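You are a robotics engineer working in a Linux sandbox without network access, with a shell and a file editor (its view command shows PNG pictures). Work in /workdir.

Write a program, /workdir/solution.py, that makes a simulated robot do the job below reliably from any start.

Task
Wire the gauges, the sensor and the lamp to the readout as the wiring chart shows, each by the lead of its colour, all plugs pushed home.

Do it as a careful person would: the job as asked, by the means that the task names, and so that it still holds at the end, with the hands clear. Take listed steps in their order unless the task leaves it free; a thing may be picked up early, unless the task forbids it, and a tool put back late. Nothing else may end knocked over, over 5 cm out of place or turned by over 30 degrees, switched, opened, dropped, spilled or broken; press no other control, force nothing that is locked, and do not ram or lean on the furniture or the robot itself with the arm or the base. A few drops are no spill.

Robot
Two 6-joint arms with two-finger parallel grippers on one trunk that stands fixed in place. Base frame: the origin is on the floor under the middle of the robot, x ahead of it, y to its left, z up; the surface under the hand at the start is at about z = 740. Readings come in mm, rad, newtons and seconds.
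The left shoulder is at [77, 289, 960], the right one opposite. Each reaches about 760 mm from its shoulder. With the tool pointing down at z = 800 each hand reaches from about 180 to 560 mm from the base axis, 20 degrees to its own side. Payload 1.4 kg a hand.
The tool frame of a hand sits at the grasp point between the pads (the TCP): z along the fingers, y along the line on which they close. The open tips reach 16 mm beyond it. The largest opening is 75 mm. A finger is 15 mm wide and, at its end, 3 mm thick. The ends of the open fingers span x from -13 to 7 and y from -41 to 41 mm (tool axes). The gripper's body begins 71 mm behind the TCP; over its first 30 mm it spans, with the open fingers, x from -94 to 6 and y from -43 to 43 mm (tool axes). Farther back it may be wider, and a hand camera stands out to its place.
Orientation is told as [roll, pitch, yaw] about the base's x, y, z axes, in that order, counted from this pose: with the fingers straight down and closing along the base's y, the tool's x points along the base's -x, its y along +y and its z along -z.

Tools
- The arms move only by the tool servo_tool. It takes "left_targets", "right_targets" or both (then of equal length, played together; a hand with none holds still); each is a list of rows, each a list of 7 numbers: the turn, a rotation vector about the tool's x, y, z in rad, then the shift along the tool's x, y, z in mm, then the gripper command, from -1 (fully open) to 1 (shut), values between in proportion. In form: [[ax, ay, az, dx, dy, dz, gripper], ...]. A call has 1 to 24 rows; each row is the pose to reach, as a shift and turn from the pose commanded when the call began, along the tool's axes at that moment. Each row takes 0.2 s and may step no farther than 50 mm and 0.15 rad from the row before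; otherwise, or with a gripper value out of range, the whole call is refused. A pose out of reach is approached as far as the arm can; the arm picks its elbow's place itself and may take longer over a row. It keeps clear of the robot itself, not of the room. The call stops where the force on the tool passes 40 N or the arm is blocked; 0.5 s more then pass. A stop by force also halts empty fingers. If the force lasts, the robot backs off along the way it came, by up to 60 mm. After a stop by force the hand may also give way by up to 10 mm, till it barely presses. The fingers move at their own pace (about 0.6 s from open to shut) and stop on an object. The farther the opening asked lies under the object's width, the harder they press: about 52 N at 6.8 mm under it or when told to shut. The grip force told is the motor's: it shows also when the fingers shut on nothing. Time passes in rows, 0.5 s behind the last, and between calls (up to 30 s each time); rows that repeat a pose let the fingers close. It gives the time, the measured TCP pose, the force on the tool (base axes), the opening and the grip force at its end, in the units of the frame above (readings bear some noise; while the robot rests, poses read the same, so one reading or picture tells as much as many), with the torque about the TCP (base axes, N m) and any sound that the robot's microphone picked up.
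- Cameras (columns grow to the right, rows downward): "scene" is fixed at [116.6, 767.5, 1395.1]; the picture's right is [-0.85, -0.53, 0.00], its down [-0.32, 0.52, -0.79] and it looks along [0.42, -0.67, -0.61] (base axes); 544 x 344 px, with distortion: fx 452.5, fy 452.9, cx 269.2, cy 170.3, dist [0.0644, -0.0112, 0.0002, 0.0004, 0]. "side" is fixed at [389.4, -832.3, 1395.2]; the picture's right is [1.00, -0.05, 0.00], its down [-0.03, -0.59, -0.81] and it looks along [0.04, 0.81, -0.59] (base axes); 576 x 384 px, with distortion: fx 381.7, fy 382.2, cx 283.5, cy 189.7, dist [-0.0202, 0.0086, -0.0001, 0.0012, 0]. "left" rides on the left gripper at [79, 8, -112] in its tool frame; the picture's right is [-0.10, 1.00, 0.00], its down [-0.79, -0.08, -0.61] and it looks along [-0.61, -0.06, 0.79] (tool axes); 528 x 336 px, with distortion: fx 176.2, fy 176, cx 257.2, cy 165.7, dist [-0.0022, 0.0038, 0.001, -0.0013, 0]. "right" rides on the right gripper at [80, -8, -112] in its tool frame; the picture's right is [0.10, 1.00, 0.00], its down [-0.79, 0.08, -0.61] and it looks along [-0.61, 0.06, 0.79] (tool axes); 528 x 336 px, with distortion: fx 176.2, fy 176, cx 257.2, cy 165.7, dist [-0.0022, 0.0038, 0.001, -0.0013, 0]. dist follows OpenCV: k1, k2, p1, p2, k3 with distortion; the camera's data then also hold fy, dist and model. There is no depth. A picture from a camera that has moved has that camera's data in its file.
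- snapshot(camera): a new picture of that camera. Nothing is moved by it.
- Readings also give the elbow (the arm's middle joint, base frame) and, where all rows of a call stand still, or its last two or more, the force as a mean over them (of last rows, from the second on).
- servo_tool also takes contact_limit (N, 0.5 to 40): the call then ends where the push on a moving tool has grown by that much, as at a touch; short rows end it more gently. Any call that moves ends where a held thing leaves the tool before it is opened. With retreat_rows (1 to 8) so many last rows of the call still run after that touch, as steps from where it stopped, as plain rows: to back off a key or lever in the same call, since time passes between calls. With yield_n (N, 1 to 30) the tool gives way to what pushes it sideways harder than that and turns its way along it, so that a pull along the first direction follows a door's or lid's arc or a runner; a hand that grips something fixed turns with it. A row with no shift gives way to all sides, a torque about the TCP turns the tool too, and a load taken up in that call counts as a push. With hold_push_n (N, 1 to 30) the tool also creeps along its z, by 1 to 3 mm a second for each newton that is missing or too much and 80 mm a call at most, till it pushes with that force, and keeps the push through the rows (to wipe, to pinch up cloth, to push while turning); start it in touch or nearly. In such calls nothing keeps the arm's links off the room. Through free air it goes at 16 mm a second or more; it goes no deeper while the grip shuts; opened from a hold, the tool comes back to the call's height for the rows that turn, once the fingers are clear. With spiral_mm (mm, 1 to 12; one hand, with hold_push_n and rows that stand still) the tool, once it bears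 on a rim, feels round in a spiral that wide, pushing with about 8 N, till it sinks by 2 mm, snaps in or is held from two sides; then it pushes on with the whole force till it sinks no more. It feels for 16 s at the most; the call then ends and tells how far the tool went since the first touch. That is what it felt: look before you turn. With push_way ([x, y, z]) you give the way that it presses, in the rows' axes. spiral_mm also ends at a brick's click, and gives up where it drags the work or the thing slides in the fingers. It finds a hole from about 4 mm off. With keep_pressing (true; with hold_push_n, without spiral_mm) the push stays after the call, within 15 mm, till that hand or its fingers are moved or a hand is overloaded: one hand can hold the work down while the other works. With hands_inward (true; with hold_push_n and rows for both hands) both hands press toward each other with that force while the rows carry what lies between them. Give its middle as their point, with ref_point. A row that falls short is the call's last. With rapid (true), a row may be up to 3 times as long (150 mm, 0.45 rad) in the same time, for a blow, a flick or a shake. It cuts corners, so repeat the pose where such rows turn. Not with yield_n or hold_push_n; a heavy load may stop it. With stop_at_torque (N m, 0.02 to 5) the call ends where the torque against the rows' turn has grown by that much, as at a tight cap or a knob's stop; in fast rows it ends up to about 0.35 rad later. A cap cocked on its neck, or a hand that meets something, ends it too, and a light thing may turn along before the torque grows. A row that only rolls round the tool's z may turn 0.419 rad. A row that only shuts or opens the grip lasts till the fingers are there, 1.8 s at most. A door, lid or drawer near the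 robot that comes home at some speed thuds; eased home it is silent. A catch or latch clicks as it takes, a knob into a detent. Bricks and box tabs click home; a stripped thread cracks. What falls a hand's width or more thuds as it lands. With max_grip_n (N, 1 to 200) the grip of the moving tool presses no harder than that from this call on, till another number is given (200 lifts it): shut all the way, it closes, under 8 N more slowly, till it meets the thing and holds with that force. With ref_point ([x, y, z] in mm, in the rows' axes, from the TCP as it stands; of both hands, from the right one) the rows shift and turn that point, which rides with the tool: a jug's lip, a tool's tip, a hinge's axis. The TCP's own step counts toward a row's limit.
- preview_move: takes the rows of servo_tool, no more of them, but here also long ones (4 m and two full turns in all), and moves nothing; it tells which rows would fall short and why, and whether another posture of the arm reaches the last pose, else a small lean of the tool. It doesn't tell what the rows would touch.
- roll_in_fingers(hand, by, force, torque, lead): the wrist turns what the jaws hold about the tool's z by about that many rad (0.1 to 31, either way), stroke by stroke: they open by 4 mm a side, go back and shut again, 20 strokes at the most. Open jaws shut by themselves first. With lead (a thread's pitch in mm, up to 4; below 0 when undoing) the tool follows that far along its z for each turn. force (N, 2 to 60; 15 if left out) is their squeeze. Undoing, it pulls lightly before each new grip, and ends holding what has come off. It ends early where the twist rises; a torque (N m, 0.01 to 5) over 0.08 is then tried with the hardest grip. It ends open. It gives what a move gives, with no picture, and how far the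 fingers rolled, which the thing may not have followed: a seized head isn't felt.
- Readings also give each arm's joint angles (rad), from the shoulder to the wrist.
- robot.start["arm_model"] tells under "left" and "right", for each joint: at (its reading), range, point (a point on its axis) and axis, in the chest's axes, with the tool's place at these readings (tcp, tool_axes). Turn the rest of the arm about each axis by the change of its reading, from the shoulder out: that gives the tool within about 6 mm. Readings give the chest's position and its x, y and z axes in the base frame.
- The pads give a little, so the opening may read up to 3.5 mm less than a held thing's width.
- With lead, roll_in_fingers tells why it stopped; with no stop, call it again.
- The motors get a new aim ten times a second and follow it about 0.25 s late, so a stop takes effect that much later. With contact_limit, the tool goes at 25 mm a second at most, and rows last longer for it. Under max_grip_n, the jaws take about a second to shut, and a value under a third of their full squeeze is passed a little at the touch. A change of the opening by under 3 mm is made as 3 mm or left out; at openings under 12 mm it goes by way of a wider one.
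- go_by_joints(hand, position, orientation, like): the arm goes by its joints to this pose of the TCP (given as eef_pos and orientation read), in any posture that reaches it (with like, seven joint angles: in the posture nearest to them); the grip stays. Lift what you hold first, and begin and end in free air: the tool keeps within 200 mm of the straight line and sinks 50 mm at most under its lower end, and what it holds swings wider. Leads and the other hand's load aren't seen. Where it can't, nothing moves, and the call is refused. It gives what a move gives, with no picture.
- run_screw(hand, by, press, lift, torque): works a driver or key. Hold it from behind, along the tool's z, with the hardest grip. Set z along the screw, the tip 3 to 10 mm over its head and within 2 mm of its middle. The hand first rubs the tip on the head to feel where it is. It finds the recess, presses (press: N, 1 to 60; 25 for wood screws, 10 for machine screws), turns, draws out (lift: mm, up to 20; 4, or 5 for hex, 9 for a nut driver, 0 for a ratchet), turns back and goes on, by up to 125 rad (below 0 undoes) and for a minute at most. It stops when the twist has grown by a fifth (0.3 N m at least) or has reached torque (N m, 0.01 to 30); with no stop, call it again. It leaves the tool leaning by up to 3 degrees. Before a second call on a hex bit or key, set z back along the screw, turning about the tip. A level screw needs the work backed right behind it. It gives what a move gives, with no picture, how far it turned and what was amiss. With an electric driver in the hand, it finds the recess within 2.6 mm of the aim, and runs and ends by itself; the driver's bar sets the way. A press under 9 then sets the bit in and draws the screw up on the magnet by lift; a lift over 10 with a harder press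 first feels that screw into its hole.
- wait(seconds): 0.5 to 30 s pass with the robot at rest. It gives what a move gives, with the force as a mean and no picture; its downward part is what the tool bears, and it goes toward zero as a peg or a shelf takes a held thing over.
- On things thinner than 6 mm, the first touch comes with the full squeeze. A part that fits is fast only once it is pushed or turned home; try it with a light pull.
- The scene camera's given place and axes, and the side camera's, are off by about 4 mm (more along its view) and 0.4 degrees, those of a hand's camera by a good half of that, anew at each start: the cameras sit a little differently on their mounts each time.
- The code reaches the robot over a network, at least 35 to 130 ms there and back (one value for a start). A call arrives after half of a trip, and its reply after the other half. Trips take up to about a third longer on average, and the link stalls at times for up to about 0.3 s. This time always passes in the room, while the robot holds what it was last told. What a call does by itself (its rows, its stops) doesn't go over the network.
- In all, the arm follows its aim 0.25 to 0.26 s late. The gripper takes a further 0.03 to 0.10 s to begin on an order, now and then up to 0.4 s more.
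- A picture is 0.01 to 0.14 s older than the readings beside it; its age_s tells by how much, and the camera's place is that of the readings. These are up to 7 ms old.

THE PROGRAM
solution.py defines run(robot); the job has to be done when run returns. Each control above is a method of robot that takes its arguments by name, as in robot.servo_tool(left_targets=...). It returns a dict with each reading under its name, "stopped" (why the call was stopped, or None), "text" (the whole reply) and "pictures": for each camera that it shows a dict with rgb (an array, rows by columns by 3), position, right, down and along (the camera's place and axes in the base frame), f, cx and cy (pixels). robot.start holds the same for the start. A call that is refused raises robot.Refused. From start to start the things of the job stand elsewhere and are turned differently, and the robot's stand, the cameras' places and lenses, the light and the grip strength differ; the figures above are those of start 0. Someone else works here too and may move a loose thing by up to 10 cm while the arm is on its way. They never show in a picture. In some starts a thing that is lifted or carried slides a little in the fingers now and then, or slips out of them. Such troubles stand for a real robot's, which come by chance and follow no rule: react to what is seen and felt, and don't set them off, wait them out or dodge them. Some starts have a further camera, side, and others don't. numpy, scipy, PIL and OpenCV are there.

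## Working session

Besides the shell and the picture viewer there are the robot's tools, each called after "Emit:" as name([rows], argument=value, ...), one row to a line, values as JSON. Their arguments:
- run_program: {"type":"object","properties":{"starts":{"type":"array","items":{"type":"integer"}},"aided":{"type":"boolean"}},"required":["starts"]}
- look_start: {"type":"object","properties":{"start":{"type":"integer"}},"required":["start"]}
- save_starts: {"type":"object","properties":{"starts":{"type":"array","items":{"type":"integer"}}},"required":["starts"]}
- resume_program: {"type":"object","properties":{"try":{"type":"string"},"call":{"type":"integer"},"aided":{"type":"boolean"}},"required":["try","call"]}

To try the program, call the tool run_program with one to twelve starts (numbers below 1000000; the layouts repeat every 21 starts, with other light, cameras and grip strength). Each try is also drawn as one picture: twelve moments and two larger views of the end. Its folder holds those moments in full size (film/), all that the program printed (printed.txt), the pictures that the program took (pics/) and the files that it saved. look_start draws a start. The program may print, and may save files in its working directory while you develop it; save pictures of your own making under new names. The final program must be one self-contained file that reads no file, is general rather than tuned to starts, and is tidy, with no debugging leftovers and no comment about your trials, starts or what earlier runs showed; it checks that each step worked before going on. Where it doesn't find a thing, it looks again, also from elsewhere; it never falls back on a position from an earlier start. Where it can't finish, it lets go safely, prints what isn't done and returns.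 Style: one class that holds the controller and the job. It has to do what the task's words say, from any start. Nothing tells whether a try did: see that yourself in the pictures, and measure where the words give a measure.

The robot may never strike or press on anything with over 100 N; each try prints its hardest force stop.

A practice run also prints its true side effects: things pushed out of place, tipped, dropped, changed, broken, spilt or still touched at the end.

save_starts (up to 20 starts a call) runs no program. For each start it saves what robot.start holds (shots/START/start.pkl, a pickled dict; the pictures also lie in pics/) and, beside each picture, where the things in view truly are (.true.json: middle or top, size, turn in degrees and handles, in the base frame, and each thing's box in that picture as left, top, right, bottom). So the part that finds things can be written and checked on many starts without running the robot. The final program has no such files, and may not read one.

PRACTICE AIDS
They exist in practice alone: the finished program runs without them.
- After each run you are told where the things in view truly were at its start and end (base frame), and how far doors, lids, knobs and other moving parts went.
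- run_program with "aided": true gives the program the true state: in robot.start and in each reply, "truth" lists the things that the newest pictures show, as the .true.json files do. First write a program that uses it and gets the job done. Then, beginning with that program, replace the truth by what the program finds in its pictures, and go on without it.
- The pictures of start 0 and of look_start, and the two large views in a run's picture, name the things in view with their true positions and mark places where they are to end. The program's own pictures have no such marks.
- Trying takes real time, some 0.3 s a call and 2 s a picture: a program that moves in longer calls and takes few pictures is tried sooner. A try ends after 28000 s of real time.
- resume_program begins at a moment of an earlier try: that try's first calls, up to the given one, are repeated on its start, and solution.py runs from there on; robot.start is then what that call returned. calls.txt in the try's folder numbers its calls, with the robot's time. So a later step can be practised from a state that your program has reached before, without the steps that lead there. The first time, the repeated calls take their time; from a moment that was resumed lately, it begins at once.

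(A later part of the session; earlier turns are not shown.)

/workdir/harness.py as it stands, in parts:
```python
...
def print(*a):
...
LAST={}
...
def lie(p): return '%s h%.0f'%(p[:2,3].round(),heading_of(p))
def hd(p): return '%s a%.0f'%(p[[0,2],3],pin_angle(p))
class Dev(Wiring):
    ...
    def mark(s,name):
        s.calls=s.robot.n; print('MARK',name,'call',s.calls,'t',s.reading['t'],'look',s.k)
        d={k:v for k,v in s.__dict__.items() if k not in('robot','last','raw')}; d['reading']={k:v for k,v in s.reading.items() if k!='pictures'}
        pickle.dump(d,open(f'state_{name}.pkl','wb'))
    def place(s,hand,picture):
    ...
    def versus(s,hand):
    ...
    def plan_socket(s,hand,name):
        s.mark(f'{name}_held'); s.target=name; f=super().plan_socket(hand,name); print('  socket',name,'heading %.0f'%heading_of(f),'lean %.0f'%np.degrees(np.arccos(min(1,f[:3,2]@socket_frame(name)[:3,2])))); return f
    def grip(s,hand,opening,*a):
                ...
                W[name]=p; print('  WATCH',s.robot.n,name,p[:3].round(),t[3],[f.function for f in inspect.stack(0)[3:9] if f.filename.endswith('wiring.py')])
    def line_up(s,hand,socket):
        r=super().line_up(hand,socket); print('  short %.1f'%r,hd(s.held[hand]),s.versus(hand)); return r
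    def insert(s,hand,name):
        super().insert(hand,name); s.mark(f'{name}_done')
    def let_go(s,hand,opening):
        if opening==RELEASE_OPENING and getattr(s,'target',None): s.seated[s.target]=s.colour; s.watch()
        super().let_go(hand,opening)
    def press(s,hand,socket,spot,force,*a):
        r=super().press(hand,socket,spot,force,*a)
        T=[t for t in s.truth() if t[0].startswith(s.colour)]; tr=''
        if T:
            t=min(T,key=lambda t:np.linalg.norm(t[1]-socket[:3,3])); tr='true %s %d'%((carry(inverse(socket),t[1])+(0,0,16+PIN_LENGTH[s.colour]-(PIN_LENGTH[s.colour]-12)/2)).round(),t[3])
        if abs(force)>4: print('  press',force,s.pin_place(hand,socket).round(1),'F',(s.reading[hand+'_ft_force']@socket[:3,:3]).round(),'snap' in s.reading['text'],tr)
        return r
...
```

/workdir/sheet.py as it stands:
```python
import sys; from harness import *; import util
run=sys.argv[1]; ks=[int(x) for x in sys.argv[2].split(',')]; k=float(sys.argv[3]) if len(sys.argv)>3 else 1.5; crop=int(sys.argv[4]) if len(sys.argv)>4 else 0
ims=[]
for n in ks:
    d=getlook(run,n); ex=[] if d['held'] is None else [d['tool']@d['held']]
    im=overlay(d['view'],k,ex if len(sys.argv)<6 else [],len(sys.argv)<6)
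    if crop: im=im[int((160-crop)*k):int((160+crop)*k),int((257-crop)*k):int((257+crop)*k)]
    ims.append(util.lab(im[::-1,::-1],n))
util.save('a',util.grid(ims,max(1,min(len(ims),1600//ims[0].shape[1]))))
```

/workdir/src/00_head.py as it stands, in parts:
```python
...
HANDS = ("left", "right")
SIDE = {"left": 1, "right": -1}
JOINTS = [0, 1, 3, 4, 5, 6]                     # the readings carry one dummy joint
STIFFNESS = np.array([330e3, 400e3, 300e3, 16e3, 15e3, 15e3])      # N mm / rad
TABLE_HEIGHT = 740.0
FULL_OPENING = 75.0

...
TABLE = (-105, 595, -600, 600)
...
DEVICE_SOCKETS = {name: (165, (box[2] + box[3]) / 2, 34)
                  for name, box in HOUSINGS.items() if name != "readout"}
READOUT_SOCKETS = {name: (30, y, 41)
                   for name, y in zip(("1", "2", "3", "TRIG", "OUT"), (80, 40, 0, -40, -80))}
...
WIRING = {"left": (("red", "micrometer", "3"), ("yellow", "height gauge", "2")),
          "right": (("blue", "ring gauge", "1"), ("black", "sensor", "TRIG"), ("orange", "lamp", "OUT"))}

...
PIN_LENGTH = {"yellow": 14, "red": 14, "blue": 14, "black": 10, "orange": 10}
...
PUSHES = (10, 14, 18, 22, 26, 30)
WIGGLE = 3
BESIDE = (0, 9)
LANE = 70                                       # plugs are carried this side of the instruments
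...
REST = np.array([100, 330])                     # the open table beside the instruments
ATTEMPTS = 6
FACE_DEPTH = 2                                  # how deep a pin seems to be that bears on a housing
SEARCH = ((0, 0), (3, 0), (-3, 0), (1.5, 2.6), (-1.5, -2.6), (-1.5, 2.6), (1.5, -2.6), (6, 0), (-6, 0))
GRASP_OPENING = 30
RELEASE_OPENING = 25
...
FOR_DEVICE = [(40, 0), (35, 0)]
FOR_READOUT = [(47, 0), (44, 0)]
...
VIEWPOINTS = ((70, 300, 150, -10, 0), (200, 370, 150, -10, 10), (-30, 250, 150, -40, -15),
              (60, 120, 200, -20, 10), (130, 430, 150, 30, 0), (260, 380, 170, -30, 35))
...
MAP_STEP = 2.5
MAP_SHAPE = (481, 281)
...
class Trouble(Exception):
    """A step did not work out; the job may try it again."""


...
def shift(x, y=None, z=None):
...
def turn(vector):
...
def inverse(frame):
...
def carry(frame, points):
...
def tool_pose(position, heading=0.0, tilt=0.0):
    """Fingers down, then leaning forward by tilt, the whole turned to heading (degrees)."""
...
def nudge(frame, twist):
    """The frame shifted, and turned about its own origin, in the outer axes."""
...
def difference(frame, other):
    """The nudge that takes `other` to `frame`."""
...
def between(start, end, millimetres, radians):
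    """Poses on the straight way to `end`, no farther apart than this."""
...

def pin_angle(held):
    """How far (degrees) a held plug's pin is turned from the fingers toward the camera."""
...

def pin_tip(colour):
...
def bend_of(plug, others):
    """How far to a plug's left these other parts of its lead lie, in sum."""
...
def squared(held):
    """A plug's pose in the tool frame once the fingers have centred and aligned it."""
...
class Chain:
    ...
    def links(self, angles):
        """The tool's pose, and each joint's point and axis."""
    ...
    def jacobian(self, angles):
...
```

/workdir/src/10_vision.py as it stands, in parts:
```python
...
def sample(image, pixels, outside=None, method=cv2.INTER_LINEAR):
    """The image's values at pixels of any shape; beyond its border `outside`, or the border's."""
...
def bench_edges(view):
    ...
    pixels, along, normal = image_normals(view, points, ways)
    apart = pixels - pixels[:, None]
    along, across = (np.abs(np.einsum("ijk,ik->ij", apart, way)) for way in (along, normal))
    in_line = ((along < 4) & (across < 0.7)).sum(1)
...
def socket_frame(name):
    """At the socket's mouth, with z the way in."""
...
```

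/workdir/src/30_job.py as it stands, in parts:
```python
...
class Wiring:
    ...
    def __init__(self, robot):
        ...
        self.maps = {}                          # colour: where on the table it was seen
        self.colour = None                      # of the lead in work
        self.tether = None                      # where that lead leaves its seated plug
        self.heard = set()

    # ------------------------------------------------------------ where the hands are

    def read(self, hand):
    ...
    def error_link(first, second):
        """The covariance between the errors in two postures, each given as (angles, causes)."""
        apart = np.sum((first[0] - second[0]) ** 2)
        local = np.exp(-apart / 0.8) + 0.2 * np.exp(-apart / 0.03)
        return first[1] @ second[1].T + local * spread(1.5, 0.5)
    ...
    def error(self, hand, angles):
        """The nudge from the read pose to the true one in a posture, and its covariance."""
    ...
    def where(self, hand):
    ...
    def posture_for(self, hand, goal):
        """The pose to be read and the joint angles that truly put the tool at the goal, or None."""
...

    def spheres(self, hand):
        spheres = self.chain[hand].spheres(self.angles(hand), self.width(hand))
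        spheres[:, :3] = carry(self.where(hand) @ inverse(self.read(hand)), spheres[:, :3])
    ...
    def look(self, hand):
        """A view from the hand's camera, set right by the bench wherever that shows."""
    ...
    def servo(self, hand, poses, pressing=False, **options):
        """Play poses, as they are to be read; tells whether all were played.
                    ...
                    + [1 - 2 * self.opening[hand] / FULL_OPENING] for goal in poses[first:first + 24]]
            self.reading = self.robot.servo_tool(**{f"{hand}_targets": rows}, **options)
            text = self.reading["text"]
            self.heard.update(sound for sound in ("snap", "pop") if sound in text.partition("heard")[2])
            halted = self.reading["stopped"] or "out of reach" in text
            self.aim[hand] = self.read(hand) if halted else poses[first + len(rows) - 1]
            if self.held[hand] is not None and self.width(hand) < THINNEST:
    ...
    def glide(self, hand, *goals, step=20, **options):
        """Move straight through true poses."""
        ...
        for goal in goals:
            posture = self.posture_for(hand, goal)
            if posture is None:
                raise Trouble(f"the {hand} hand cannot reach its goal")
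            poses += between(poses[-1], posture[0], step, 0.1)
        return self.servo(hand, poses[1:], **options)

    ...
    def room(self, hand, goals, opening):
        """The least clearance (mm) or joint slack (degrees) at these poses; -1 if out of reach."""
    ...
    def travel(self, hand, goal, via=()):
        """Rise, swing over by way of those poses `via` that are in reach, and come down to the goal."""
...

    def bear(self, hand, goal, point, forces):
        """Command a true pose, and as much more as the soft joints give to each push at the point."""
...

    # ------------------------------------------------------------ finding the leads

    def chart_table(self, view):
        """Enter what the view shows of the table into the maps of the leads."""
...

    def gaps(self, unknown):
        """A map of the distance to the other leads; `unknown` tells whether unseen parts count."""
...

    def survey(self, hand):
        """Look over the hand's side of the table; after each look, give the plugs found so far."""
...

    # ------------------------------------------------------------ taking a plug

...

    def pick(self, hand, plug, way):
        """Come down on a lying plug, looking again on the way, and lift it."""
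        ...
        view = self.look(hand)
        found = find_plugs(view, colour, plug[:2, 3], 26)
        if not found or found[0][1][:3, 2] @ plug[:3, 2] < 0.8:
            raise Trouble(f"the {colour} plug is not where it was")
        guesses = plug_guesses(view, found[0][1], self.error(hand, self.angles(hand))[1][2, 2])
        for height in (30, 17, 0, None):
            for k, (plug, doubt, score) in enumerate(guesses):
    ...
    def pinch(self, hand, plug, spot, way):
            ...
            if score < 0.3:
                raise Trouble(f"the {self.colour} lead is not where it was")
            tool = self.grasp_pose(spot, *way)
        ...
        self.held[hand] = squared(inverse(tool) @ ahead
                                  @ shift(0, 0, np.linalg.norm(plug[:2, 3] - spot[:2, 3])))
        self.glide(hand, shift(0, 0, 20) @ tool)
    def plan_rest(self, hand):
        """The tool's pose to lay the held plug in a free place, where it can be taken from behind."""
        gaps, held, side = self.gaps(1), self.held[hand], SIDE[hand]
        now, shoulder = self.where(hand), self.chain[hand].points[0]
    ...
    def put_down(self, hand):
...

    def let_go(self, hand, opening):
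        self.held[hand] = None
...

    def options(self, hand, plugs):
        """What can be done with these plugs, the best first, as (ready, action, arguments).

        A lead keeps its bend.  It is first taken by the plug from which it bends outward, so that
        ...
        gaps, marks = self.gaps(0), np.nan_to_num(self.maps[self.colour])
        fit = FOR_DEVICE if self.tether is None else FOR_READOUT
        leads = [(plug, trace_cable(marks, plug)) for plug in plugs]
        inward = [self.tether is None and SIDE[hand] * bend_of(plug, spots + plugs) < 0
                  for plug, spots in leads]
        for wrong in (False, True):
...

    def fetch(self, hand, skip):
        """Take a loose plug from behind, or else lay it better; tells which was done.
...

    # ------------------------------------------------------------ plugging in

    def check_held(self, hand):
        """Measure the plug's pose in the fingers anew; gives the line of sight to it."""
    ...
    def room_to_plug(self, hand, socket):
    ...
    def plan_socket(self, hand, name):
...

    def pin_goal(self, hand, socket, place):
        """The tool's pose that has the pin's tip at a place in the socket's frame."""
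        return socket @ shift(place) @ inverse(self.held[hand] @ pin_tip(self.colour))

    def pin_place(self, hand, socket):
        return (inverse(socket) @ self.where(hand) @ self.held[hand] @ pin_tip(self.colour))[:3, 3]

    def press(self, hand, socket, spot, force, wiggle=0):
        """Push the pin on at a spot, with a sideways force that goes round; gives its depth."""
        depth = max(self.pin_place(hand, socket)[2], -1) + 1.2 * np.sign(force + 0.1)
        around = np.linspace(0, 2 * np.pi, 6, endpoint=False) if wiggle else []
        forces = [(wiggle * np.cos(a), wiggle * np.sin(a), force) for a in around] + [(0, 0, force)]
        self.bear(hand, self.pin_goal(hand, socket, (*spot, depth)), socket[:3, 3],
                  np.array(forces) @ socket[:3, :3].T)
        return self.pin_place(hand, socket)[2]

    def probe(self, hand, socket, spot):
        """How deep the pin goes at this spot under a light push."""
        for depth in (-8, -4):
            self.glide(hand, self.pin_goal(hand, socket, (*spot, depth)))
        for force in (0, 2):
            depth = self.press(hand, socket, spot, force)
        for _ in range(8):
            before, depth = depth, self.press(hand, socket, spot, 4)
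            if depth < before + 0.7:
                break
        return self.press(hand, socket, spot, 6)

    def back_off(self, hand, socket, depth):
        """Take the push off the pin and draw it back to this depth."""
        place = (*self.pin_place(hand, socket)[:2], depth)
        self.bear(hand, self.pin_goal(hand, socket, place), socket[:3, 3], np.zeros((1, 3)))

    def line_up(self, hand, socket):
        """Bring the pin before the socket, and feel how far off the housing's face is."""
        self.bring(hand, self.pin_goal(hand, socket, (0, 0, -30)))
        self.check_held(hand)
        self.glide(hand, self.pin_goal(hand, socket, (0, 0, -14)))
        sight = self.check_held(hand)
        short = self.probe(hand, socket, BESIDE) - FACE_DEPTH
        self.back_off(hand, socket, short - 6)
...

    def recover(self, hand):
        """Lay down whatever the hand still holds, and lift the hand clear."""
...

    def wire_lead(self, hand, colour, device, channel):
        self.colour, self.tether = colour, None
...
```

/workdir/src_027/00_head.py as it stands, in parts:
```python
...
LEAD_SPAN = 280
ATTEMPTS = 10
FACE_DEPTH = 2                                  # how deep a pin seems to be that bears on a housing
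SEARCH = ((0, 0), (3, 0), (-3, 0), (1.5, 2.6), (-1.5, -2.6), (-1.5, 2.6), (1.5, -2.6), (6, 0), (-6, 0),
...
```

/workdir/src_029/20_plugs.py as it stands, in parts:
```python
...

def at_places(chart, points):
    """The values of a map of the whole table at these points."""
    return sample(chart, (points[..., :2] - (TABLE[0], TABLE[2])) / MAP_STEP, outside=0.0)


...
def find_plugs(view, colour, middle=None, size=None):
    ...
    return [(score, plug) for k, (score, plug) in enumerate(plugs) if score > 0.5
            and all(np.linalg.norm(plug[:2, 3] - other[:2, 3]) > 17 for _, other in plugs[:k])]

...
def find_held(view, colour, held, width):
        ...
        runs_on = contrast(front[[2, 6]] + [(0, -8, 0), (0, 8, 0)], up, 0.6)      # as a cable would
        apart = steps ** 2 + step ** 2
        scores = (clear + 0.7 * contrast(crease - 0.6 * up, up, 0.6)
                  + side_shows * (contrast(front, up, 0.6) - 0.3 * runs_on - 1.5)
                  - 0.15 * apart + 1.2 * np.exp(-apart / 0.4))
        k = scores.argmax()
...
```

```bash
cd /workdir; python lg2.py 029_start2 | grep -vE "^(press|check|SOUND|WATCH|grip|short)" | cut -c1-160 | head -120
```

```text
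== 029_start2
survey 3 0.90 [133 396] h-117; 0.74 [207 370] h-120;
PICK [133 396] h-117 (15, 0)
held 7 w 15.1 [-5.1 13.7] a-75 T-e [-1.1 4.1 0.1] tilt 91/90
REST [100 360] h-9
survey 9 0.92 [99 360] h-21; 0.89 [141 429] h-24;
PICK [99 360] h-21 (40, 0)
held 13 w 15.1 [-1.4 15.6] a-50 T-e [0.3 -1.9 1.2] tilt 90/90
MARK micrometer_held call 34 t 52.2 look 13
socket micrometer heading -0 lean 0
MARK micrometer_done call 76 t 99.0 look 15
survey 16 0.93 [67 301] h45;
PICK [67 301] h45 (47, 0)
held 20 w 15.1 [-0.6 13.8] a-40 T-e [2 -4.1 -2.2] tilt 90/88
MARK 3_held call 88 t 114.2 look 20
socket 3 heading 60 lean 0
MARK 3_done call 114 t 145.1 look 22
survey 23 0.97 [-17 189] h-81; 0.96 [50 206] h-93;
PICK [-17 189] h-81 (40, 0)
held 27 w 15.1 [-2.1 15.5] a-52 T-e [1.2 4.1 -0.2] tilt 90/88
MARK height gauge_held call 126 t 162.2 look 27
socket height gauge heading -0 lean 0
MARK height gauge_done call 152 t 194.3 look 29
survey 30 0.74 [130 210] h-39;
PINCH [130 210] h-39 at [76 249] h-29 (20, 0)
held 32 w 3.1
REST [100 340] h18
survey 34 0.95 [109 344] h21;
PICK [109 344] h21 (47, 0)
held 38 w 15.1 [-0.6 15.8] a-42 T-e [-1.2 -3.4 1.1] tilt 89/89
MARK 2_held call 181 t 232.6 look 38
socket 2 heading 60 lean 0
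MARK 2_done call 205 t 262.3 look 40
survey 41 0.97 [6 -323] h102; 0.90 [85 -309] h99;
PICK [6 -323] h102 (15, 180)
held 45 w 15.1 [0.9 13.2] a105 T-e [0.5 3.6 -0.9] tilt 90/90
REST [80 -340] h-129
survey 47 0.75 [88 -340] h54; 0.73 [85 -308] h99;
PICK [88 -340] h54 (40, 0)
Trying again: the blue plug is not where it was.
survey 49 0.73 [85 -309] h93; 0.71 [88 -341] h54;
PICK [85 -309] h93 (15, 0)
Trying again: the blue plug is not where it was.
survey 51 0.74 [85 -309] h96; 0.73 [88 -340] h54;
PICK [88 -340] h54 (15, 180)
Trying again: the blue plug is not where it was.
survey 53 0.73 [84 -309] h96; 0.73 [87 -341] h54;
PINCH [87 -341] h54 at [56 -377] h44 (20, 0)
held 55 w 2.7
REST [80 -340] h6
survey 57 0.94 [86 -309] h93; 0.91 [111 -328] h36;
PICK [111 -328] h36 (40, 0)
Trying again: the blue plug is not where it was.
survey 59
survey 60 0.88 [195 -323] h63; 0.83 [264 -359] h54;
PICK [195 -323] h63 (40, 0)
held 64 w 15.1 [-0.9 16.3] a-50 T-e [0.2 -2.7 -4.8] tilt 89/90
MARK sensor_held call 273 t 376.2 look 64
socket sensor heading -0 lean 0
MARK sensor_done call 301 t 413.4 look 66
survey 67 0.88 [103 -379] h-51;
PICK [103 -379] h-51 (47, 0)
held 71 w 15.1 [-1.3 15] a-45 T-e [-0.5 1.1 3] tilt 80/88
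MARK TRIG_held call 313 t 429.9 look 71
socket TRIG heading -70 lean 0
MARK TRIG_done call 357 t 479.9 look 73
survey 74 0.96 [-4 -195] h126; 0.96 [60 -148] h126;
PICK [-4 -195] h126 (15, 180)
held 78 w 15.1 [0.9 13] a105 T-e [0.4 1 -2.1] tilt 90/90
REST [140 -380] h-130
survey 80 0.94 [133 -367] h48;
PICK [133 -367] h48 (40, 0)
held 84 w 15.1 [-1 15.2] a-50 T-e [0.2 -2.8 1.4] tilt 90/90
MARK lamp_held call 387 t 526.7 look 84
socket lamp heading -0 lean 0
MARK lamp_done call 413 t 560.4 look 86
survey 87 0.56 [168 -338] h9;
PICK [168 -338] h9 (47, 0)
held 91 w 15.1 [-0.1 14.7] a-44 T-e [1.4 -3 0.3] tilt 90/89
MARK OUT_held call 425 t 577.0 look 91
socket OUT heading -75 lean 0
MARK OUT_done call 451 t 609.0 look 93
```

```bash
cd /workdir; cp -r src src_030; python - <<'EOF'
import re
p='src/00_head.py'; s=open(p).read()
s=s.replace('''"right": (("blue", "ring gauge", "1"), ("black", "sensor", "TRIG"), ("orange", "lamp", "OUT"))}''','''"right": (("black", "sensor", "TRIG"), ("blue", "ring gauge", "1"), ("orange", "lamp", "OUT"))}''')
s=s.replace('''      # N mm / rad
''','''      # N mm / rad
FLEX = 0.11                                     # the links bend by this share of what the joints give
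''')
s=s.replace("WIGGLE = 3\n","ROCKING = np.radians(3)\n")
s=s.replace("ATTEMPTS = 6\n","ATTEMPTS = 10\n")
s=s.replace("FACE_DEPTH = 2                                  # how deep a pin seems to be that bears on a housing\n","")
open(p,'w').write(s)

p='src/30_job.py'; s=open(p).read()
def sub(a,b):
    global s
    assert s.count(a)==1,(s.count(a),a); s=s.replace(a,b)
def span(a,b,new):
    global s
    i=s.index(a); j=s.index(b,i) if b else len(s); s=s[:i]+new+s[j:]
sub('''        self.colour = None                      # of the lead in work
        self.tether = None                      # where that lead leaves its seated plug
''','''        self.colour = None                      # of the lead in work
        self.target = None                      # the socket in work
        self.tether = None                      # where that lead leaves its seated plug
        self.loose = []                         # its plugs that lie on the table
        self.leeway = 0                         # how far from home a plug may seem to be
''')
span('    def bear(self','    # ------------------------------------------------------------ finding','''    def bear(self, hand, goals, point, force):
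        """Command true poses, and as much more as the soft arm gives to a push at the point."""
        chain, poses = self.chain[hand], [self.aim[hand]]
        for goal in goals:
            angles = self.reach(hand, goal)[1]
            torques = chain.jacobian(angles)[1].T @ np.r_[force, np.cross(point - goal[:3, 3], force)]
            poses += between(poses[-1], chain.links(angles + (1 + FLEX) * torques / STIFFNESS)[0], 20, 0.1)
        return self.servo(hand, poses[1:], pressing=True)

''')
sub('''            posture = self.posture_for(hand, goal)
            if posture is None:
                raise Trouble(f"the {hand} hand cannot reach its goal")
            poses += between(poses[-1], posture[0], step, 0.1)
''','''            poses += between(poses[-1], self.reach(hand, goal)[0], step, 0.1)
''')
sub('''    def spheres(self, hand):
''','''    def reach(self, hand, goal):
        posture = self.posture_for(hand, goal)
        if posture is None:
            raise Trouble(f"the {hand} hand cannot reach its goal")
        return posture

    def spheres(self, hand):
''')
sub('''            self.reading = self.robot.servo_tool(**{f"{hand}_targets": rows}, **options)
''','''            try:
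                self.reading = self.robot.servo_tool(**{f"{hand}_targets": rows}, **options)
            except self.robot.Refused as refusal:
                raise Trouble(f"a move was refused ({refusal})") from refusal
''')
span('    def gaps(self','    # ------------------------------------------------------------ taking','''    def gaps(self, unknown, plugs=()):
        """A map of the distance to the other leads and to these plugs.

        `unknown` tells whether what was not seen counts as taken.
        """
        others = np.max([marks for colour, marks in self.maps.items() if colour != self.colour], 0)
        free = np.uint8(np.nan_to_num(others, nan=unknown) < 0.35)
        for plug in plugs:
            cv2.line(free, *map_places(carry(plug, [(0, 0, 22), (0, 0, -70)])).astype(int).tolist(), 0, 6)
        return MAP_STEP * cv2.distanceTransform(free, cv2.DIST_L2, 3)

    def survey(self, hand, first):
        """Look over the hand's side of the table for loose plugs, pausing after each look."""
        self.maps = {name: np.full(MAP_SHAPE, np.nan, np.float32) for name in PIN_LENGTH}
        for x, y, z, heading, tilt in np.roll(VIEWPOINTS, -first, 0):
            goal = tool_pose((x, SIDE[hand] * y, z), SIDE[hand] * heading, tilt)
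            if self.room(hand, [goal], GRASP_OPENING) < 5:
                continue
            self.opening[hand] = GRASP_OPENING
            self.travel(hand, goal)
            view = self.look(hand)
            self.chart_table(view)
            for _, plug in find_plugs(view, self.colour):
                if all(apart(plug, other) > 20 for other in self.loose):
                    self.loose.append(plug)
            yield

''')
sub('''        found = find_plugs(view, colour, plug[:2, 3], 26)
        if not found or found[0][1][:3, 2] @ plug[:3, 2] < 0.8:
            raise Trouble(f"the {colour} plug is not where it was")
        guesses = plug_guesses(view, found[0][1], self.error(hand, self.angles(hand))[1][2, 2])
''','''        near = [other for _, other in find_plugs(view, colour, plug[:2, 3], 26)]
        found = [other for other in near if other[:3, 2] @ plug[:3, 2] > 0.8]
        if not found:
            raise Moved(f"the {colour} plug is not where it was", near)
        guesses = plug_guesses(view, min(found, key=lambda other: apart(plug, other)),
                               self.error(hand, self.angles(hand))[1][2, 2])
''')
sub('''                raise Trouble(f"the {self.colour} lead is not where it was")''','''                raise Moved(f"the {self.colour} lead is not where it was", [])''')
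sub('''gaps, held, side = self.gaps(1), self.held[hand], SIDE[hand]''','''gaps, held, side = self.gaps(1, self.loose), self.held[hand], SIDE[hand]''')
sub('''    def options(self, hand, plugs):
        """What can be done with these plugs, the best first, as (ready, action, arguments).
''','''    def options(self, hand):
        """What can be done with the loose plugs, the best first, as (ready, action, arguments).
''')
sub('''        fit = FOR_DEVICE if self.tether is None else FOR_READOUT
        leads = [(plug, trace_cable(marks, plug)) for plug in plugs]
        inward = [self.tether is None and SIDE[hand] * bend_of(plug, spots + plugs) < 0
''','''        fit = FOR_DEVICE if self.target in DEVICE_SOCKETS else FOR_READOUT
        leads = [(plug, trace_cable(marks, plug)) for plug in self.loose]
        inward = [self.tether is None and SIDE[hand] * bend_of(plug, spots + self.loose) < 0
''')
span('    def fetch(self','    # ------------------------------------------------------------ plugging','''    def fetch(self, hand, failures):
        """Take a loose plug from behind, or else lay it better; tells which was done.

        After failures, it looks from elsewhere and passes over the options that seemed best.
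        """
        for _ in self.survey(hand, failures // 2):
            ready, *_ = next(self.options(hand), [False])
            if ready or len(self.loose) >= (2 if self.tether is None else 1):
                break
        skip = (failures + 1) // 3
        options = list(islice(self.options(hand), skip + 1))
        if not options:
            raise Trouble(f"no {self.colour} plug is found within reach")
        ready, action, arguments = options[skip % len(options)]
        self.loose = [plug for plug in self.loose if plug is not arguments[0]]
        action(hand, *arguments)
        if not ready:
            self.put_down(hand)
        return ready

''')
span('    def pin_goal(self','    def recover(self','''    def pin_goal(self, hand, socket, place):
        """The tool's pose that has the pin's tip at a place in the socket's frame."""
        return socket @ shift(place) @ inverse(self.held[hand] @ pin_tip(self.colour))

    def pin_place(self, hand, socket):
        tool = nudge(self.where(hand), FLEX * difference(self.read(hand), self.aim[hand]))
        return (inverse(socket) @ tool @ self.held[hand] @ pin_tip(self.colour))[:3, 3]

    def press(self, hand, socket, spot, force, rocking=0):
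        """Push the pin on at a spot, rocking it round the socket's mouth; gives its depth."""
        depth = max(self.pin_place(hand, socket)[2], -1) + 1.2 * np.sign(force + 0.1)
        around = np.linspace(0, 2 * np.pi, 6, endpoint=False) if rocking else []
        leans = [(rocking * np.cos(a), rocking * np.sin(a), 0) for a in around] + [(0, 0, 0)]
        self.bear(hand, [self.pin_goal(hand, socket @ turn(lean), (*spot, depth)) for lean in leans],
                  socket[:3, 3], force * socket[:3, 2])
        return self.pin_place(hand, socket)[2]

    def probe(self, hand, socket, spot):
        """How deep the pin goes at this spot under a light push."""
        for depth in (-8, -4):
            self.glide(hand, self.pin_goal(hand, socket, (*spot, depth)))
        for force in (0, 2):
            depth = self.press(hand, socket, spot, force)
        for _ in range(8):
            before, depth = depth, self.press(hand, socket, spot, 4)
            if depth < before + 0.7:
                break
        return self.press(hand, socket, spot, 6)

    def back_off(self, hand, socket, depth):
        """Take the push off the pin and draw it back to this depth."""
        place = (*self.pin_place(hand, socket)[:2], depth)
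        self.bear(hand, [self.pin_goal(hand, socket, place)], socket[:3, 3], np.zeros(3))

    def approach(self, hand, socket):
        """Bring the pin before the socket; at the readout, so that the slack stays behind."""
        goal = self.pin_goal(hand, socket, (0, 0, -30))
        offsets = (70, 55, 40) if self.target in READOUT_SOCKETS else ()
        for start in (shift(x, 0, 0) @ goal for x in offsets):
            if self.room(hand, [start, *between(start, goal, 20, 1)], 16) > 8:
                self.bring(hand, start)
                return self.glide(hand, goal)
        return self.bring(hand, goal)

    def line_up(self, hand, socket):
        """See where the plug sits in the fingers, and feel how far off the housing's face is.

        Tells whether both agree and leave the hand room.
        """
        self.check_held(hand)
        self.glide(hand, self.pin_goal(hand, socket, (0, 0, -14)))
        sight = self.check_held(hand)
        short = self.probe(hand, socket, BESIDE)
        self.back_off(hand, socket, min(short, 8) - 6)
        if abs(short) > 9:
            return False
        self.held[hand] = squared(shift(-short * sight / (sight @ self.held[hand][:3, 2]))
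                                  @ self.held[hand])
        return self.room_to_plug(hand, socket) > 0.5

    def push_home(self, hand, socket, spot):
        """Push harder and harder while the pin goes in; gives the depth that it keeps."""
        for force in PUSHES:
            depth = self.press(hand, socket, spot, force, ROCKING)
            if "snap" in self.heard or self.reading["stopped"] or not 1.5 + force / 20 < depth < 22:
                break
        if "snap" in self.heard:
            self.press(hand, socket, spot, 20, ROCKING / 2)
            self.press(hand, socket, spot, 6, ROCKING / 2)
        return self.press(hand, socket, spot, 0)

    def draw_out(self, hand, socket, spot):
        for force in (2, 5, *PUSHES):
            if self.press(hand, socket, spot, -force, ROCKING) < 0:
                break
        self.heard.clear()

    def seat(self, hand, socket):
        """Feel for the socket and push the plug in; tells whether it is home, else it is out again.

        A plug that snaps but springs back has a cable under it.
        """
        for spot in SEARCH:
            if self.probe(hand, socket, spot) > 1.2:
                spot = self.pin_place(hand, socket)[:2]
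                self.heard.discard("snap")
                depth = self.push_home(hand, socket, spot)
                if "snap" in self.heard and depth > PIN_LENGTH[self.colour] - self.leeway:
                    return True
                if "snap" in self.heard or depth > 4:
                    self.leeway += 0.5
                    self.draw_out(hand, socket, spot)
                    break
            self.back_off(hand, socket, -6)
        return False

    def insert(self, hand):
        """Put the held plug into the socket in work and let go."""
        for _ in range(3):
            socket = self.plan_socket(hand, self.target)
            self.approach(hand, socket)
            if self.line_up(hand, socket) and self.seat(hand, socket):
                break
            self.glide(hand, self.pin_goal(hand, socket, (0, 0, -30)))
        else:
            raise Trouble(f"the {self.colour} plug did not go home")
        self.let_go(hand, RELEASE_OPENING)
        self.seated[self.target] = self.colour
        self.glide(hand, shift(0, 0, 15) @ self.where(hand) @ shift(0, 0, -30))

    # ------------------------------------------------------------ the job

    def connect(self, hand):
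        """Put a loose plug of the lead in work into the socket in work."""
        failures, self.leeway, self.loose = 0, 2, []
        for _ in range(ATTEMPTS):
            try:
                if self.fetch(hand, failures):
                    return self.insert(hand)
                failures, self.loose = 0, []
            except Trouble as trouble:
                print(f"Trying again: {trouble}.")
                failures = 0 if self.held[hand] is not None else failures + 1
                self.recover(hand)
                self.loose = trouble.plugs

''')
span('    def wire_lead(self',None,'''    def wire_lead(self, hand, colour, *ends):
        self.colour = colour
        for self.target, other in (ends, ends[::-1]):
            self.tether = carry(socket_frame(other), (0, 0, -44)) if other in self.seated else None
            if self.target not in self.seated and (other in self.seated or other in READOUT_SOCKETS):
                self.connect(hand)

    def wire(self):
        for hand in HANDS:
            self.look(hand)
            self.park(hand)
        for hand in HANDS:
            for lead in WIRING[hand]:
                self.wire_lead(hand, *lead)
            self.park(hand)
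''')
open(p,'w').write(s)

p='src/00_head.py'; s=open(p).read()
sub('''    """A step did not work out; the job may try it again."""
''','''    """A step did not work out; the job may try it again, knowing of these plugs on the table."""

    def __init__(self, message, plugs=()):
        super().__init__(message)
        self.plugs = list(plugs)
''')
sub('''def pin_angle(held):''','''def apart(frame, other):
    return np.linalg.norm(frame[:2, 3] - other[:2, 3])


def pin_angle(held):''')
open(p,'w').write(s)
p='src/30_job.py'; s=open(p).read()
sub('raise Moved(f"the {colour} plug','raise Trouble(f"the {colour} plug')
sub('raise Moved(f"the {self.colour} lead is not where it was", [])','raise Trouble(f"the {self.colour} lead is not where it was")')
sub('''        apart = np.sum((first[0] - second[0]) ** 2)
        local = np.exp(-apart / 0.8) + 0.2 * np.exp(-apart / 0.03)''','''        distance = np.sum((first[0] - second[0]) ** 2)
        local = np.exp(-distance / 0.8) + 0.2 * np.exp(-distance / 0.03)''')
sub('np.linalg.norm(plug[:2, 3] - spot[:2, 3])','apart(plug, spot)')
open(p,'w').write(s)
p='src/20_plugs.py'; s=open(p).read()
sub('''def at_places(chart, points):
    """The values of a map of the whole table at these points."""
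    return sample(chart, (points[..., :2] - (TABLE[0], TABLE[2])) / MAP_STEP, outside=0.0)
''','''def map_places(points):
    """Where these points are in a map of the whole table."""
    return (points[..., :2] - (TABLE[0], TABLE[2])) / MAP_STEP


def at_places(chart, points):
    return sample(chart, map_places(points), outside=0.0)
''')
sub('np.linalg.norm(plug[:2, 3] - other[:2, 3]) > 17','apart(plug, other) > 17')
sub('''        apart = steps ** 2 + step ** 2
''','''        change = steps ** 2 + step ** 2
''')
sub('- 0.15 * apart + 1.2 * np.exp(-apart / 0.4))','- 0.15 * change + 1.2 * np.exp(-change / 0.4))')
open(p,'w').write(s)
p='src/10_vision.py'; s=open(p).read()
sub('''    apart = pixels - pixels[:, None]
    along, across = (np.abs(np.einsum("ijk,ik->ij", apart, way))''','''    offsets = pixels - pixels[:, None]
    along, across = (np.abs(np.einsum("ijk,ik->ij", offsets, way))''')
open(p,'w').write(s)

p='harness.py'; s=open(p).read()
span('    def survey(s','    def pick(s','''    def survey(s,hand,first):
        for _ in super().survey(hand,first):
            print('  survey',s.k,*['%.2f %s;'%(c,lie(p)) for c,p in LAST['find_plugs']]); yield
''')
span('    def line_up(s','    def let_go(s','''    def line_up(s,hand,socket):
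        r=super().line_up(hand,socket); print('  lined',r,hd(s.held[hand]),s.versus(hand)); return r
    def approach(s,hand,socket):
        s.via=None; super().approach(hand,socket)
        if s.target in READOUT_SOCKETS: print('  via %.0f'%(s.via[0,3]-s.where(hand)[0,3]))
    def bring(s,hand,goal):
        s.via=goal; super().bring(hand,goal)
    def insert(s,hand):
        super().insert(hand); s.mark(f'{s.target}_done')
''')
sub("s.target=name; ","")
sub("if abs(force)>4: print","if abs(force)>4 or 'snap' in s.heard: print")
sub('''        s.calls=s.robot.n; print('MARK',name''','''        s.calls=s.robot.n
        if name.endswith('held') and os.path.exists(f'state_{name}.pkl'): name+=str(s.calls)
        print('MARK',name''')
sub("def seat_dummy","") if False else None
s=s.replace('''    def let_go(s,hand,opening):''','''    def seat(s,hand,socket):
        s.heard.discard('snap'); r=super().seat(hand,socket); s.heard.discard('snap'); return r
    def let_go(s,hand,opening):''')
open(p,'w').write(s)
EOF
sh build.sh; python -c "import harness"; cat t44.py
```

```text
from t21 import *
plug=lying_plug(0,0,0)
H=list(range(50,141,10)); print(H)
for s in (0,2,9,12,16,19,6):
    j=job(s); print(s,np.round(O[s][:2]))
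    for hand in HANDS:
      for c,dev,ch in WIRING[hand]:
        j.seated[dev]=c
        held=squared(inverse(j.grasp_pose(plug,47,0))@plug); j.held={hand:held}
        if ch!='1':
            print('  ',ch.ljust(5),*['%3.0f'%j.room_to_plug(hand,tool_pose(SOCKETS[ch],SIDE[hand]*h)) for h in H],' | ',*['%3.0f'%j.room_to_plug(hand,tool_pose(SOCKETS[ch],SIDE[hand]*h)) for h in range(-200,-119,10)])
        j.seated[ch]=c
print(np.degrees(j.chain['left'].limits))
# ring gauge with TRIG seated, rolled
for s in (0,2,9,12,16):
    j=job(s); j.seated={'3':'r','2':'y','TRIG':'k','sensor':'k','micrometer':'r'}
    for tilt in (40,35):
        j.held={'right':squared(inverse(j.grasp_pose(plug,tilt,0))@plug)}
        print(s,tilt,*['%3.0f'%j.room_to_plug('right',socket_frame('ring gauge')@turn([0,0,np.radians(r)])) for r in range(-40,41,10)])
```

```bash
cd /workdir; cat > t48.py <<'EOF'
from t21 import *
plug=lying_plug(0,0,0)
for s in range(21):
    j=job(s); out=[]
    for hand in HANDS:
      for c,dev,ch in WIRING[hand]:
        j.colour=c
        j.held={hand:squared(inverse(j.grasp_pose(plug,40,0))@plug)}
        try: f=Wiring.plan_socket(j,hand,dev); r='%.0f'%j.room_to_plug(hand,f)
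        except Trouble: r='X'
        j.seated[dev]=c
        j.held={hand:squared(inverse(j.grasp_pose(plug,47,0))@plug)}
        try:
            f=j.plan_socket(hand,ch); g=j.pin_goal(hand,f,(0,0,-30))
            rs=['%.0f'%min(99,j.room(hand,[shift(x,0,0)@g,*between(shift(x,0,0)@g,g,20,1)],16)) for x in (70,55,40)]
            out.append(f"{r} {ch}:h{heading_of(f):.0f} r{j.room_to_plug(hand,f):.0f} {'/'.join(rs)} |")
        except Trouble: out.append(f'{r} {ch}:X |')
        j.seated[ch]=c
    print(s,*out)
EOF
python t48.py
```

```text
0 10 3:h60 r10 5/16/21 | 10 2:h75 r10 -35/-21/-6 | 10 TRIG:h-60 r10 2/10/17 | 10 1:h165 r10 10/12/14 | 10 OUT:h-70 r10 -9/4/18 |
1 10 3:h60 r10 -1/13/21 | 10 2:h60 r10 -7/-6/-5 | 10 TRIG:h-65 r10 -1/6/16 | 10 1:h150 r10 19/21/23 | 10 OUT:h-70 r10 -11/3/18 |
2 10 3:h60 r10 -1/-1/20 | 10 2:h60 r10 -1/-6/-5 | 10 TRIG:h-65 r10 -1/6/16 | 10 1:h150 r10 18/20/22 | 10 OUT:h-70 r10 -11/3/17 |
3 10 3:h60 r10 -1/-1/-1 | 10 2:h70 r10 -24/-21/-11 | 10 TRIG:h-70 r10 2/12/17 | 10 1:h150 r10 16/18/20 | 10 OUT:h-75 r10 1/15/20 |
4 10 3:h60 r10 5/18/24 | 10 2:h65 r10 -18/-17/-14 | 10 TRIG:h-60 r10 2/7/13 | 10 1:h155 r10 16/18/20 | 10 OUT:h-70 r10 -10/3/17 |
5 10 3:h60 r10 -1/-1/-1 | 10 2:h70 r10 -23/-21/-10 | 10 TRIG:h-70 r10 2/12/18 | 10 1:h150 r10 16/18/20 | 10 OUT:h-75 r10 1/15/21 |
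6 10 3:h60 r10 -1/-1/-1 | 10 2:h75 r10 -30/-18/-4 | 10 TRIG:h-70 r10 3/13/21 | 10 1:h155 r10 14/15/17 | 10 OUT:h-70 r10 -10/3/17 |
7 10 3:h60 r10 5/19/23 | 10 2:h70 r10 -28/-25/-14 | 10 TRIG:h-60 r10 2/8/15 | 10 1:h155 r10 20/22/24 | 10 OUT:h-70 r10 -10/3/17 |
8 10 3:h60 r10 5/18/22 | 10 2:h75 r10 -28/-17/-3 | 10 TRIG:h-60 r10 2/8/15 | 10 1:h155 r10 20/22/25 | 10 OUT:h-70 r10 -10/3/18 |
9 10 3:h60 r10 5/20/25 | 10 2:h75 r10 -33/-20/-5 | 10 TRIG:h-50 r10 -2/7/20 | 10 1:h150 r7 1/5/6 | 10 OUT:h-70 r10 -9/4/18 |
10 10 3:h60 r10 5/18/24 | 10 2:h65 r10 -17/-16/-13 | 10 TRIG:h-60 r10 2/6/13 | 10 1:h155 r10 16/18/20 | 10 OUT:h-70 r10 -10/3/17 |
11 10 3:h60 r10 5/20/30 | 10 2:h70 r10 -28/-25/-14 | 10 TRIG:h-50 r10 -2/7/18 | 10 1:h145 r10 9/10/10 | 10 OUT:h-70 r10 -9/4/18 |
12 10 3:h60 r10 5/13/15 | 10 2:h75 r10 -36/-21/-6 | 10 TRIG:h-60 r10 2/12/18 | 10 1:h170 r10 6/8/10 | 10 OUT:h-65 r10 -17/-6/7 |
13 10 3:h60 r10 -1/-1/-1 | 10 2:h70 r10 -23/-20/-10 | 10 TRIG:h-70 r10 2/12/18 | 10 1:h150 r10 16/18/20 | 10 OUT:h-75 r10 1/15/21 |
14 10 3:h60 r10 5/17/21 | 10 2:h75 r10 -36/-21/-6 | 10 TRIG:h-55 r10 -4/10/15 | 10 1:h165 r10 11/13/15 | 10 OUT:h-70 r10 -9/4/18 |
15 10 3:h60 r10 -1/-1/-1 | 10 2:h75 r10 -29/-18/-3 | 10 TRIG:h-70 r10 3/13/23 | 10 1:h155 r10 14/16/18 | 10 OUT:h-70 r10 -10/3/17 |
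16 10 3:h60 r10 -1/-1/-1 | 10 2:h75 r10 -28/-17/-3 | 10 TRIG:h-70 r10 3/13/20 | 10 1:h155 r10 12/14/16 | 10 OUT:h-70 r10 -10/3/16 |
17 10 3:h60 r10 5/13/15 | 10 2:h75 r10 -36/-21/-6 | 10 TRIG:h-60 r10 2/12/18 | 10 1:h170 r10 7/8/10 | 10 OUT:h-65 r10 -17/-6/7 |
18 10 3:h60 r10 2/9/13 | 10 2:h75 r10 -36/-21/-6 | 10 TRIG:h-60 r10 -1/11/17 | 10 1:h170 r10 3/5/7 | 10 OUT:h-65 r10 -18/-7/6 |
19 10 3:h55 r10 -2/13/22 | 10 2:h60 r10 -5/-2/-1 | 10 TRIG:h-55 r10 -4/10/13 | 10 1:h140 r10 30/30/30 | 10 OUT:h-75 r10 1/15/29 |
20 10 3:h60 r10 5/17/21 | 10 2:h75 r10 -35/-21/-6 | 10 TRIG:h-60 r10 2/10/17 | 10 1:h165 r10 10/12/14 | 10 OUT:h-70 r10 -9/4/18 |
```

```bash
cd /workdir; ls runs/029_start12 | grep -v look_ | head -40; ls runs/029_start12/film; grep -n "MARK" runs/029_start12/log.txt
```

```text
calls.txt
film
film.png
log.txt
pics
printed.txt
solution.py
start.pkl
state_1_done.pkl
state_1_held.pkl
state_2_done.pkl
state_2_held.pkl
state_3_done.pkl
state_3_held.pkl
state_OUT_done.pkl
state_OUT_held.pkl
state_TRIG_done.pkl
state_TRIG_held.pkl
state_height gauge_done.pkl
state_height gauge_held.pkl
state_lamp_done.pkl
state_lamp_held.pkl
state_micrometer_done.pkl
state_micrometer_held.pkl
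state_ring gauge_done.pkl
state_ring gauge_held.pkl
state_sensor_done.pkl
state_sensor_held.pkl
00_0s.png
01_37s.png
02_83s.png
03_118s.png
04_188s.png
05_263s.png
06_411s.png
07_572s.png
08_704s.png
09_822s.png
10_1013s.png
11_1186s.png
23:MARK micrometer_held call 34 t 51.0 look 13
60:MARK micrometer_held call 139 t 164.5 look 22
68:MARK micrometer_held call 153 t 180.5 look 24
81:MARK micrometer_held call 170 t 205.7 look 30
96:MARK micrometer_done call 197 t 238.8 look 32
118:MARK 3_held call 226 t 282.8 look 43
133:MARK 3_done call 253 t 317.4 look 45
174:MARK height gauge_held call 312 t 407.5 look 67
188:MARK height gauge_done call 338 t 438.2 look 69
198:MARK 2_held call 350 t 454.9 look 74
245:MARK 2_held call 477 t 608.5 look 82
262:MARK 2_done call 505 t 646.7 look 84
272:MARK ring gauge_held call 518 t 667.8 look 89
301:MARK ring gauge_held call 615 t 769.8 look 97
321:MARK ring gauge_done call 679 t 837.8 look 99
331:MARK 1_held call 691 t 853.2 look 104
349:MARK 1_done call 721 t 894.5 look 106
372:MARK sensor_held call 754 t 947.6 look 118
387:MARK sensor_done call 781 t 979.8 look 120
397:MARK TRIG_held call 793 t 995.9 look 125
422:MARK TRIG_done call 844 t 1058.0 look 127
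432:MARK lamp_held call 856 t 1074.8 look 132
447:MARK lamp_done call 881 t 1106.2 look 134
466:MARK OUT_held call 911 t 1147.5 look 143
480:MARK OUT_done call 937 t 1179.8 look 145
```

View /workdir/runs/029_start12/film.png

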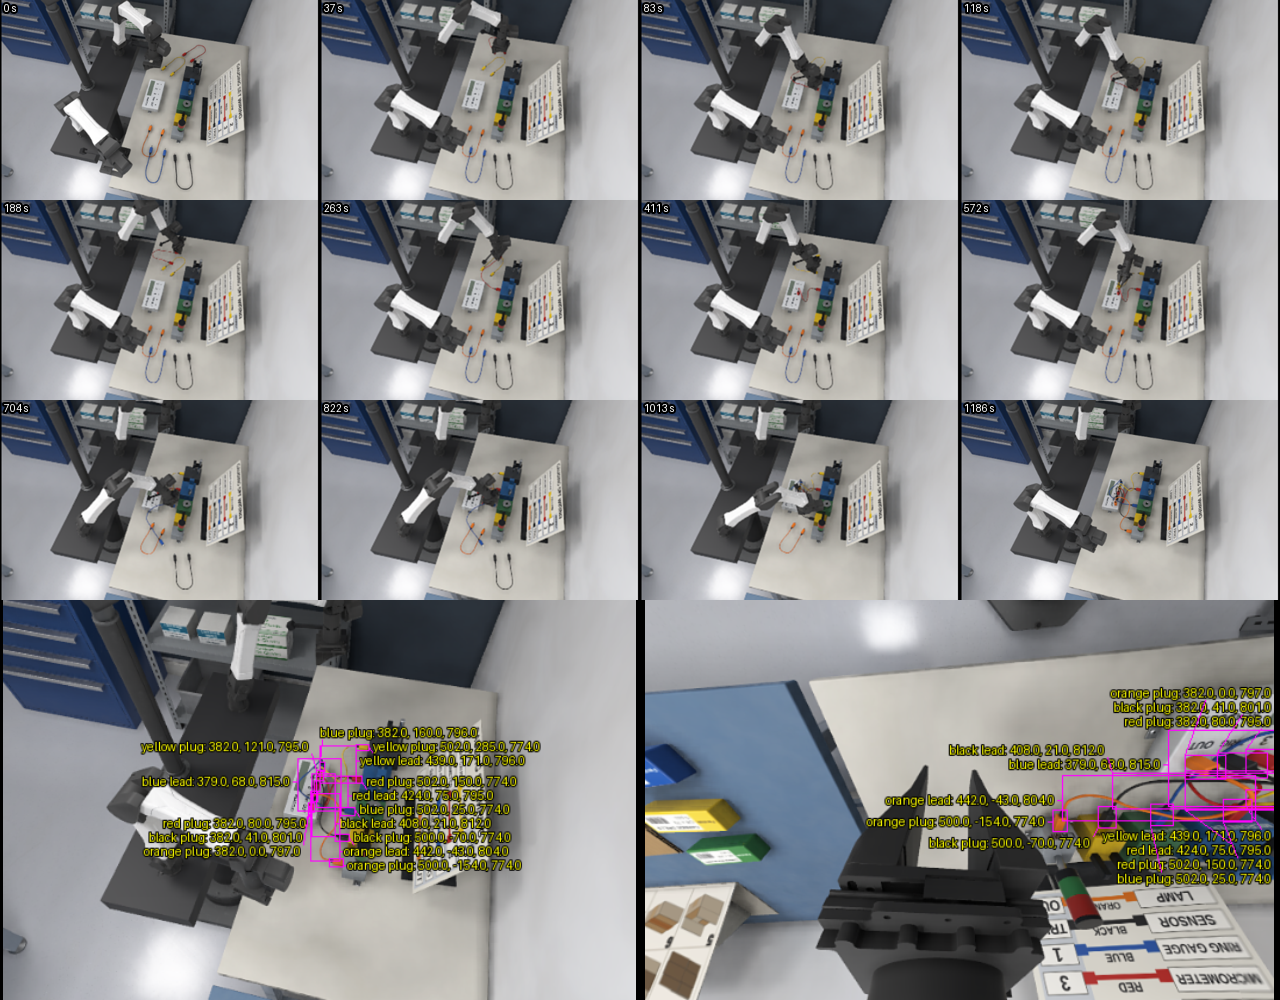

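```bash
cd /workdir; python sheet.py 029_start12 44,75,76,83,84,105,126,144,145 1 0 x
```

```text
(no output)
```

View /workdir/v/a.png

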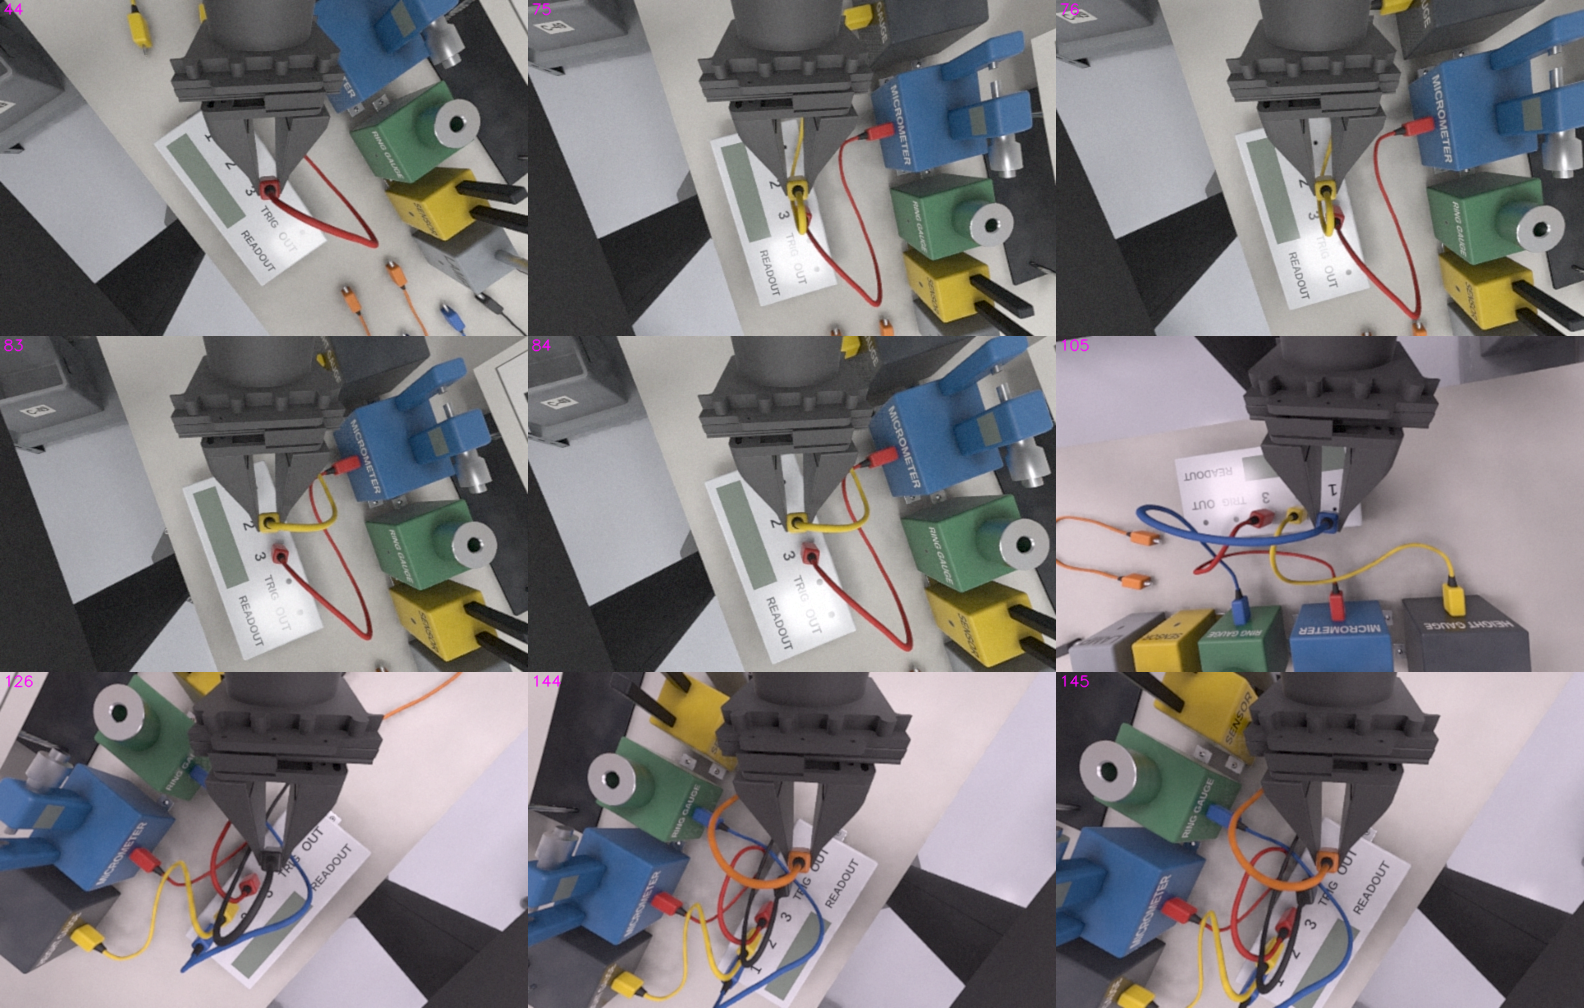

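```bash
cd /workdir; python sheet.py 029_start12 98,105,106,107,113,119,120,121,133 1 0 x
```

```text
(no output)
```

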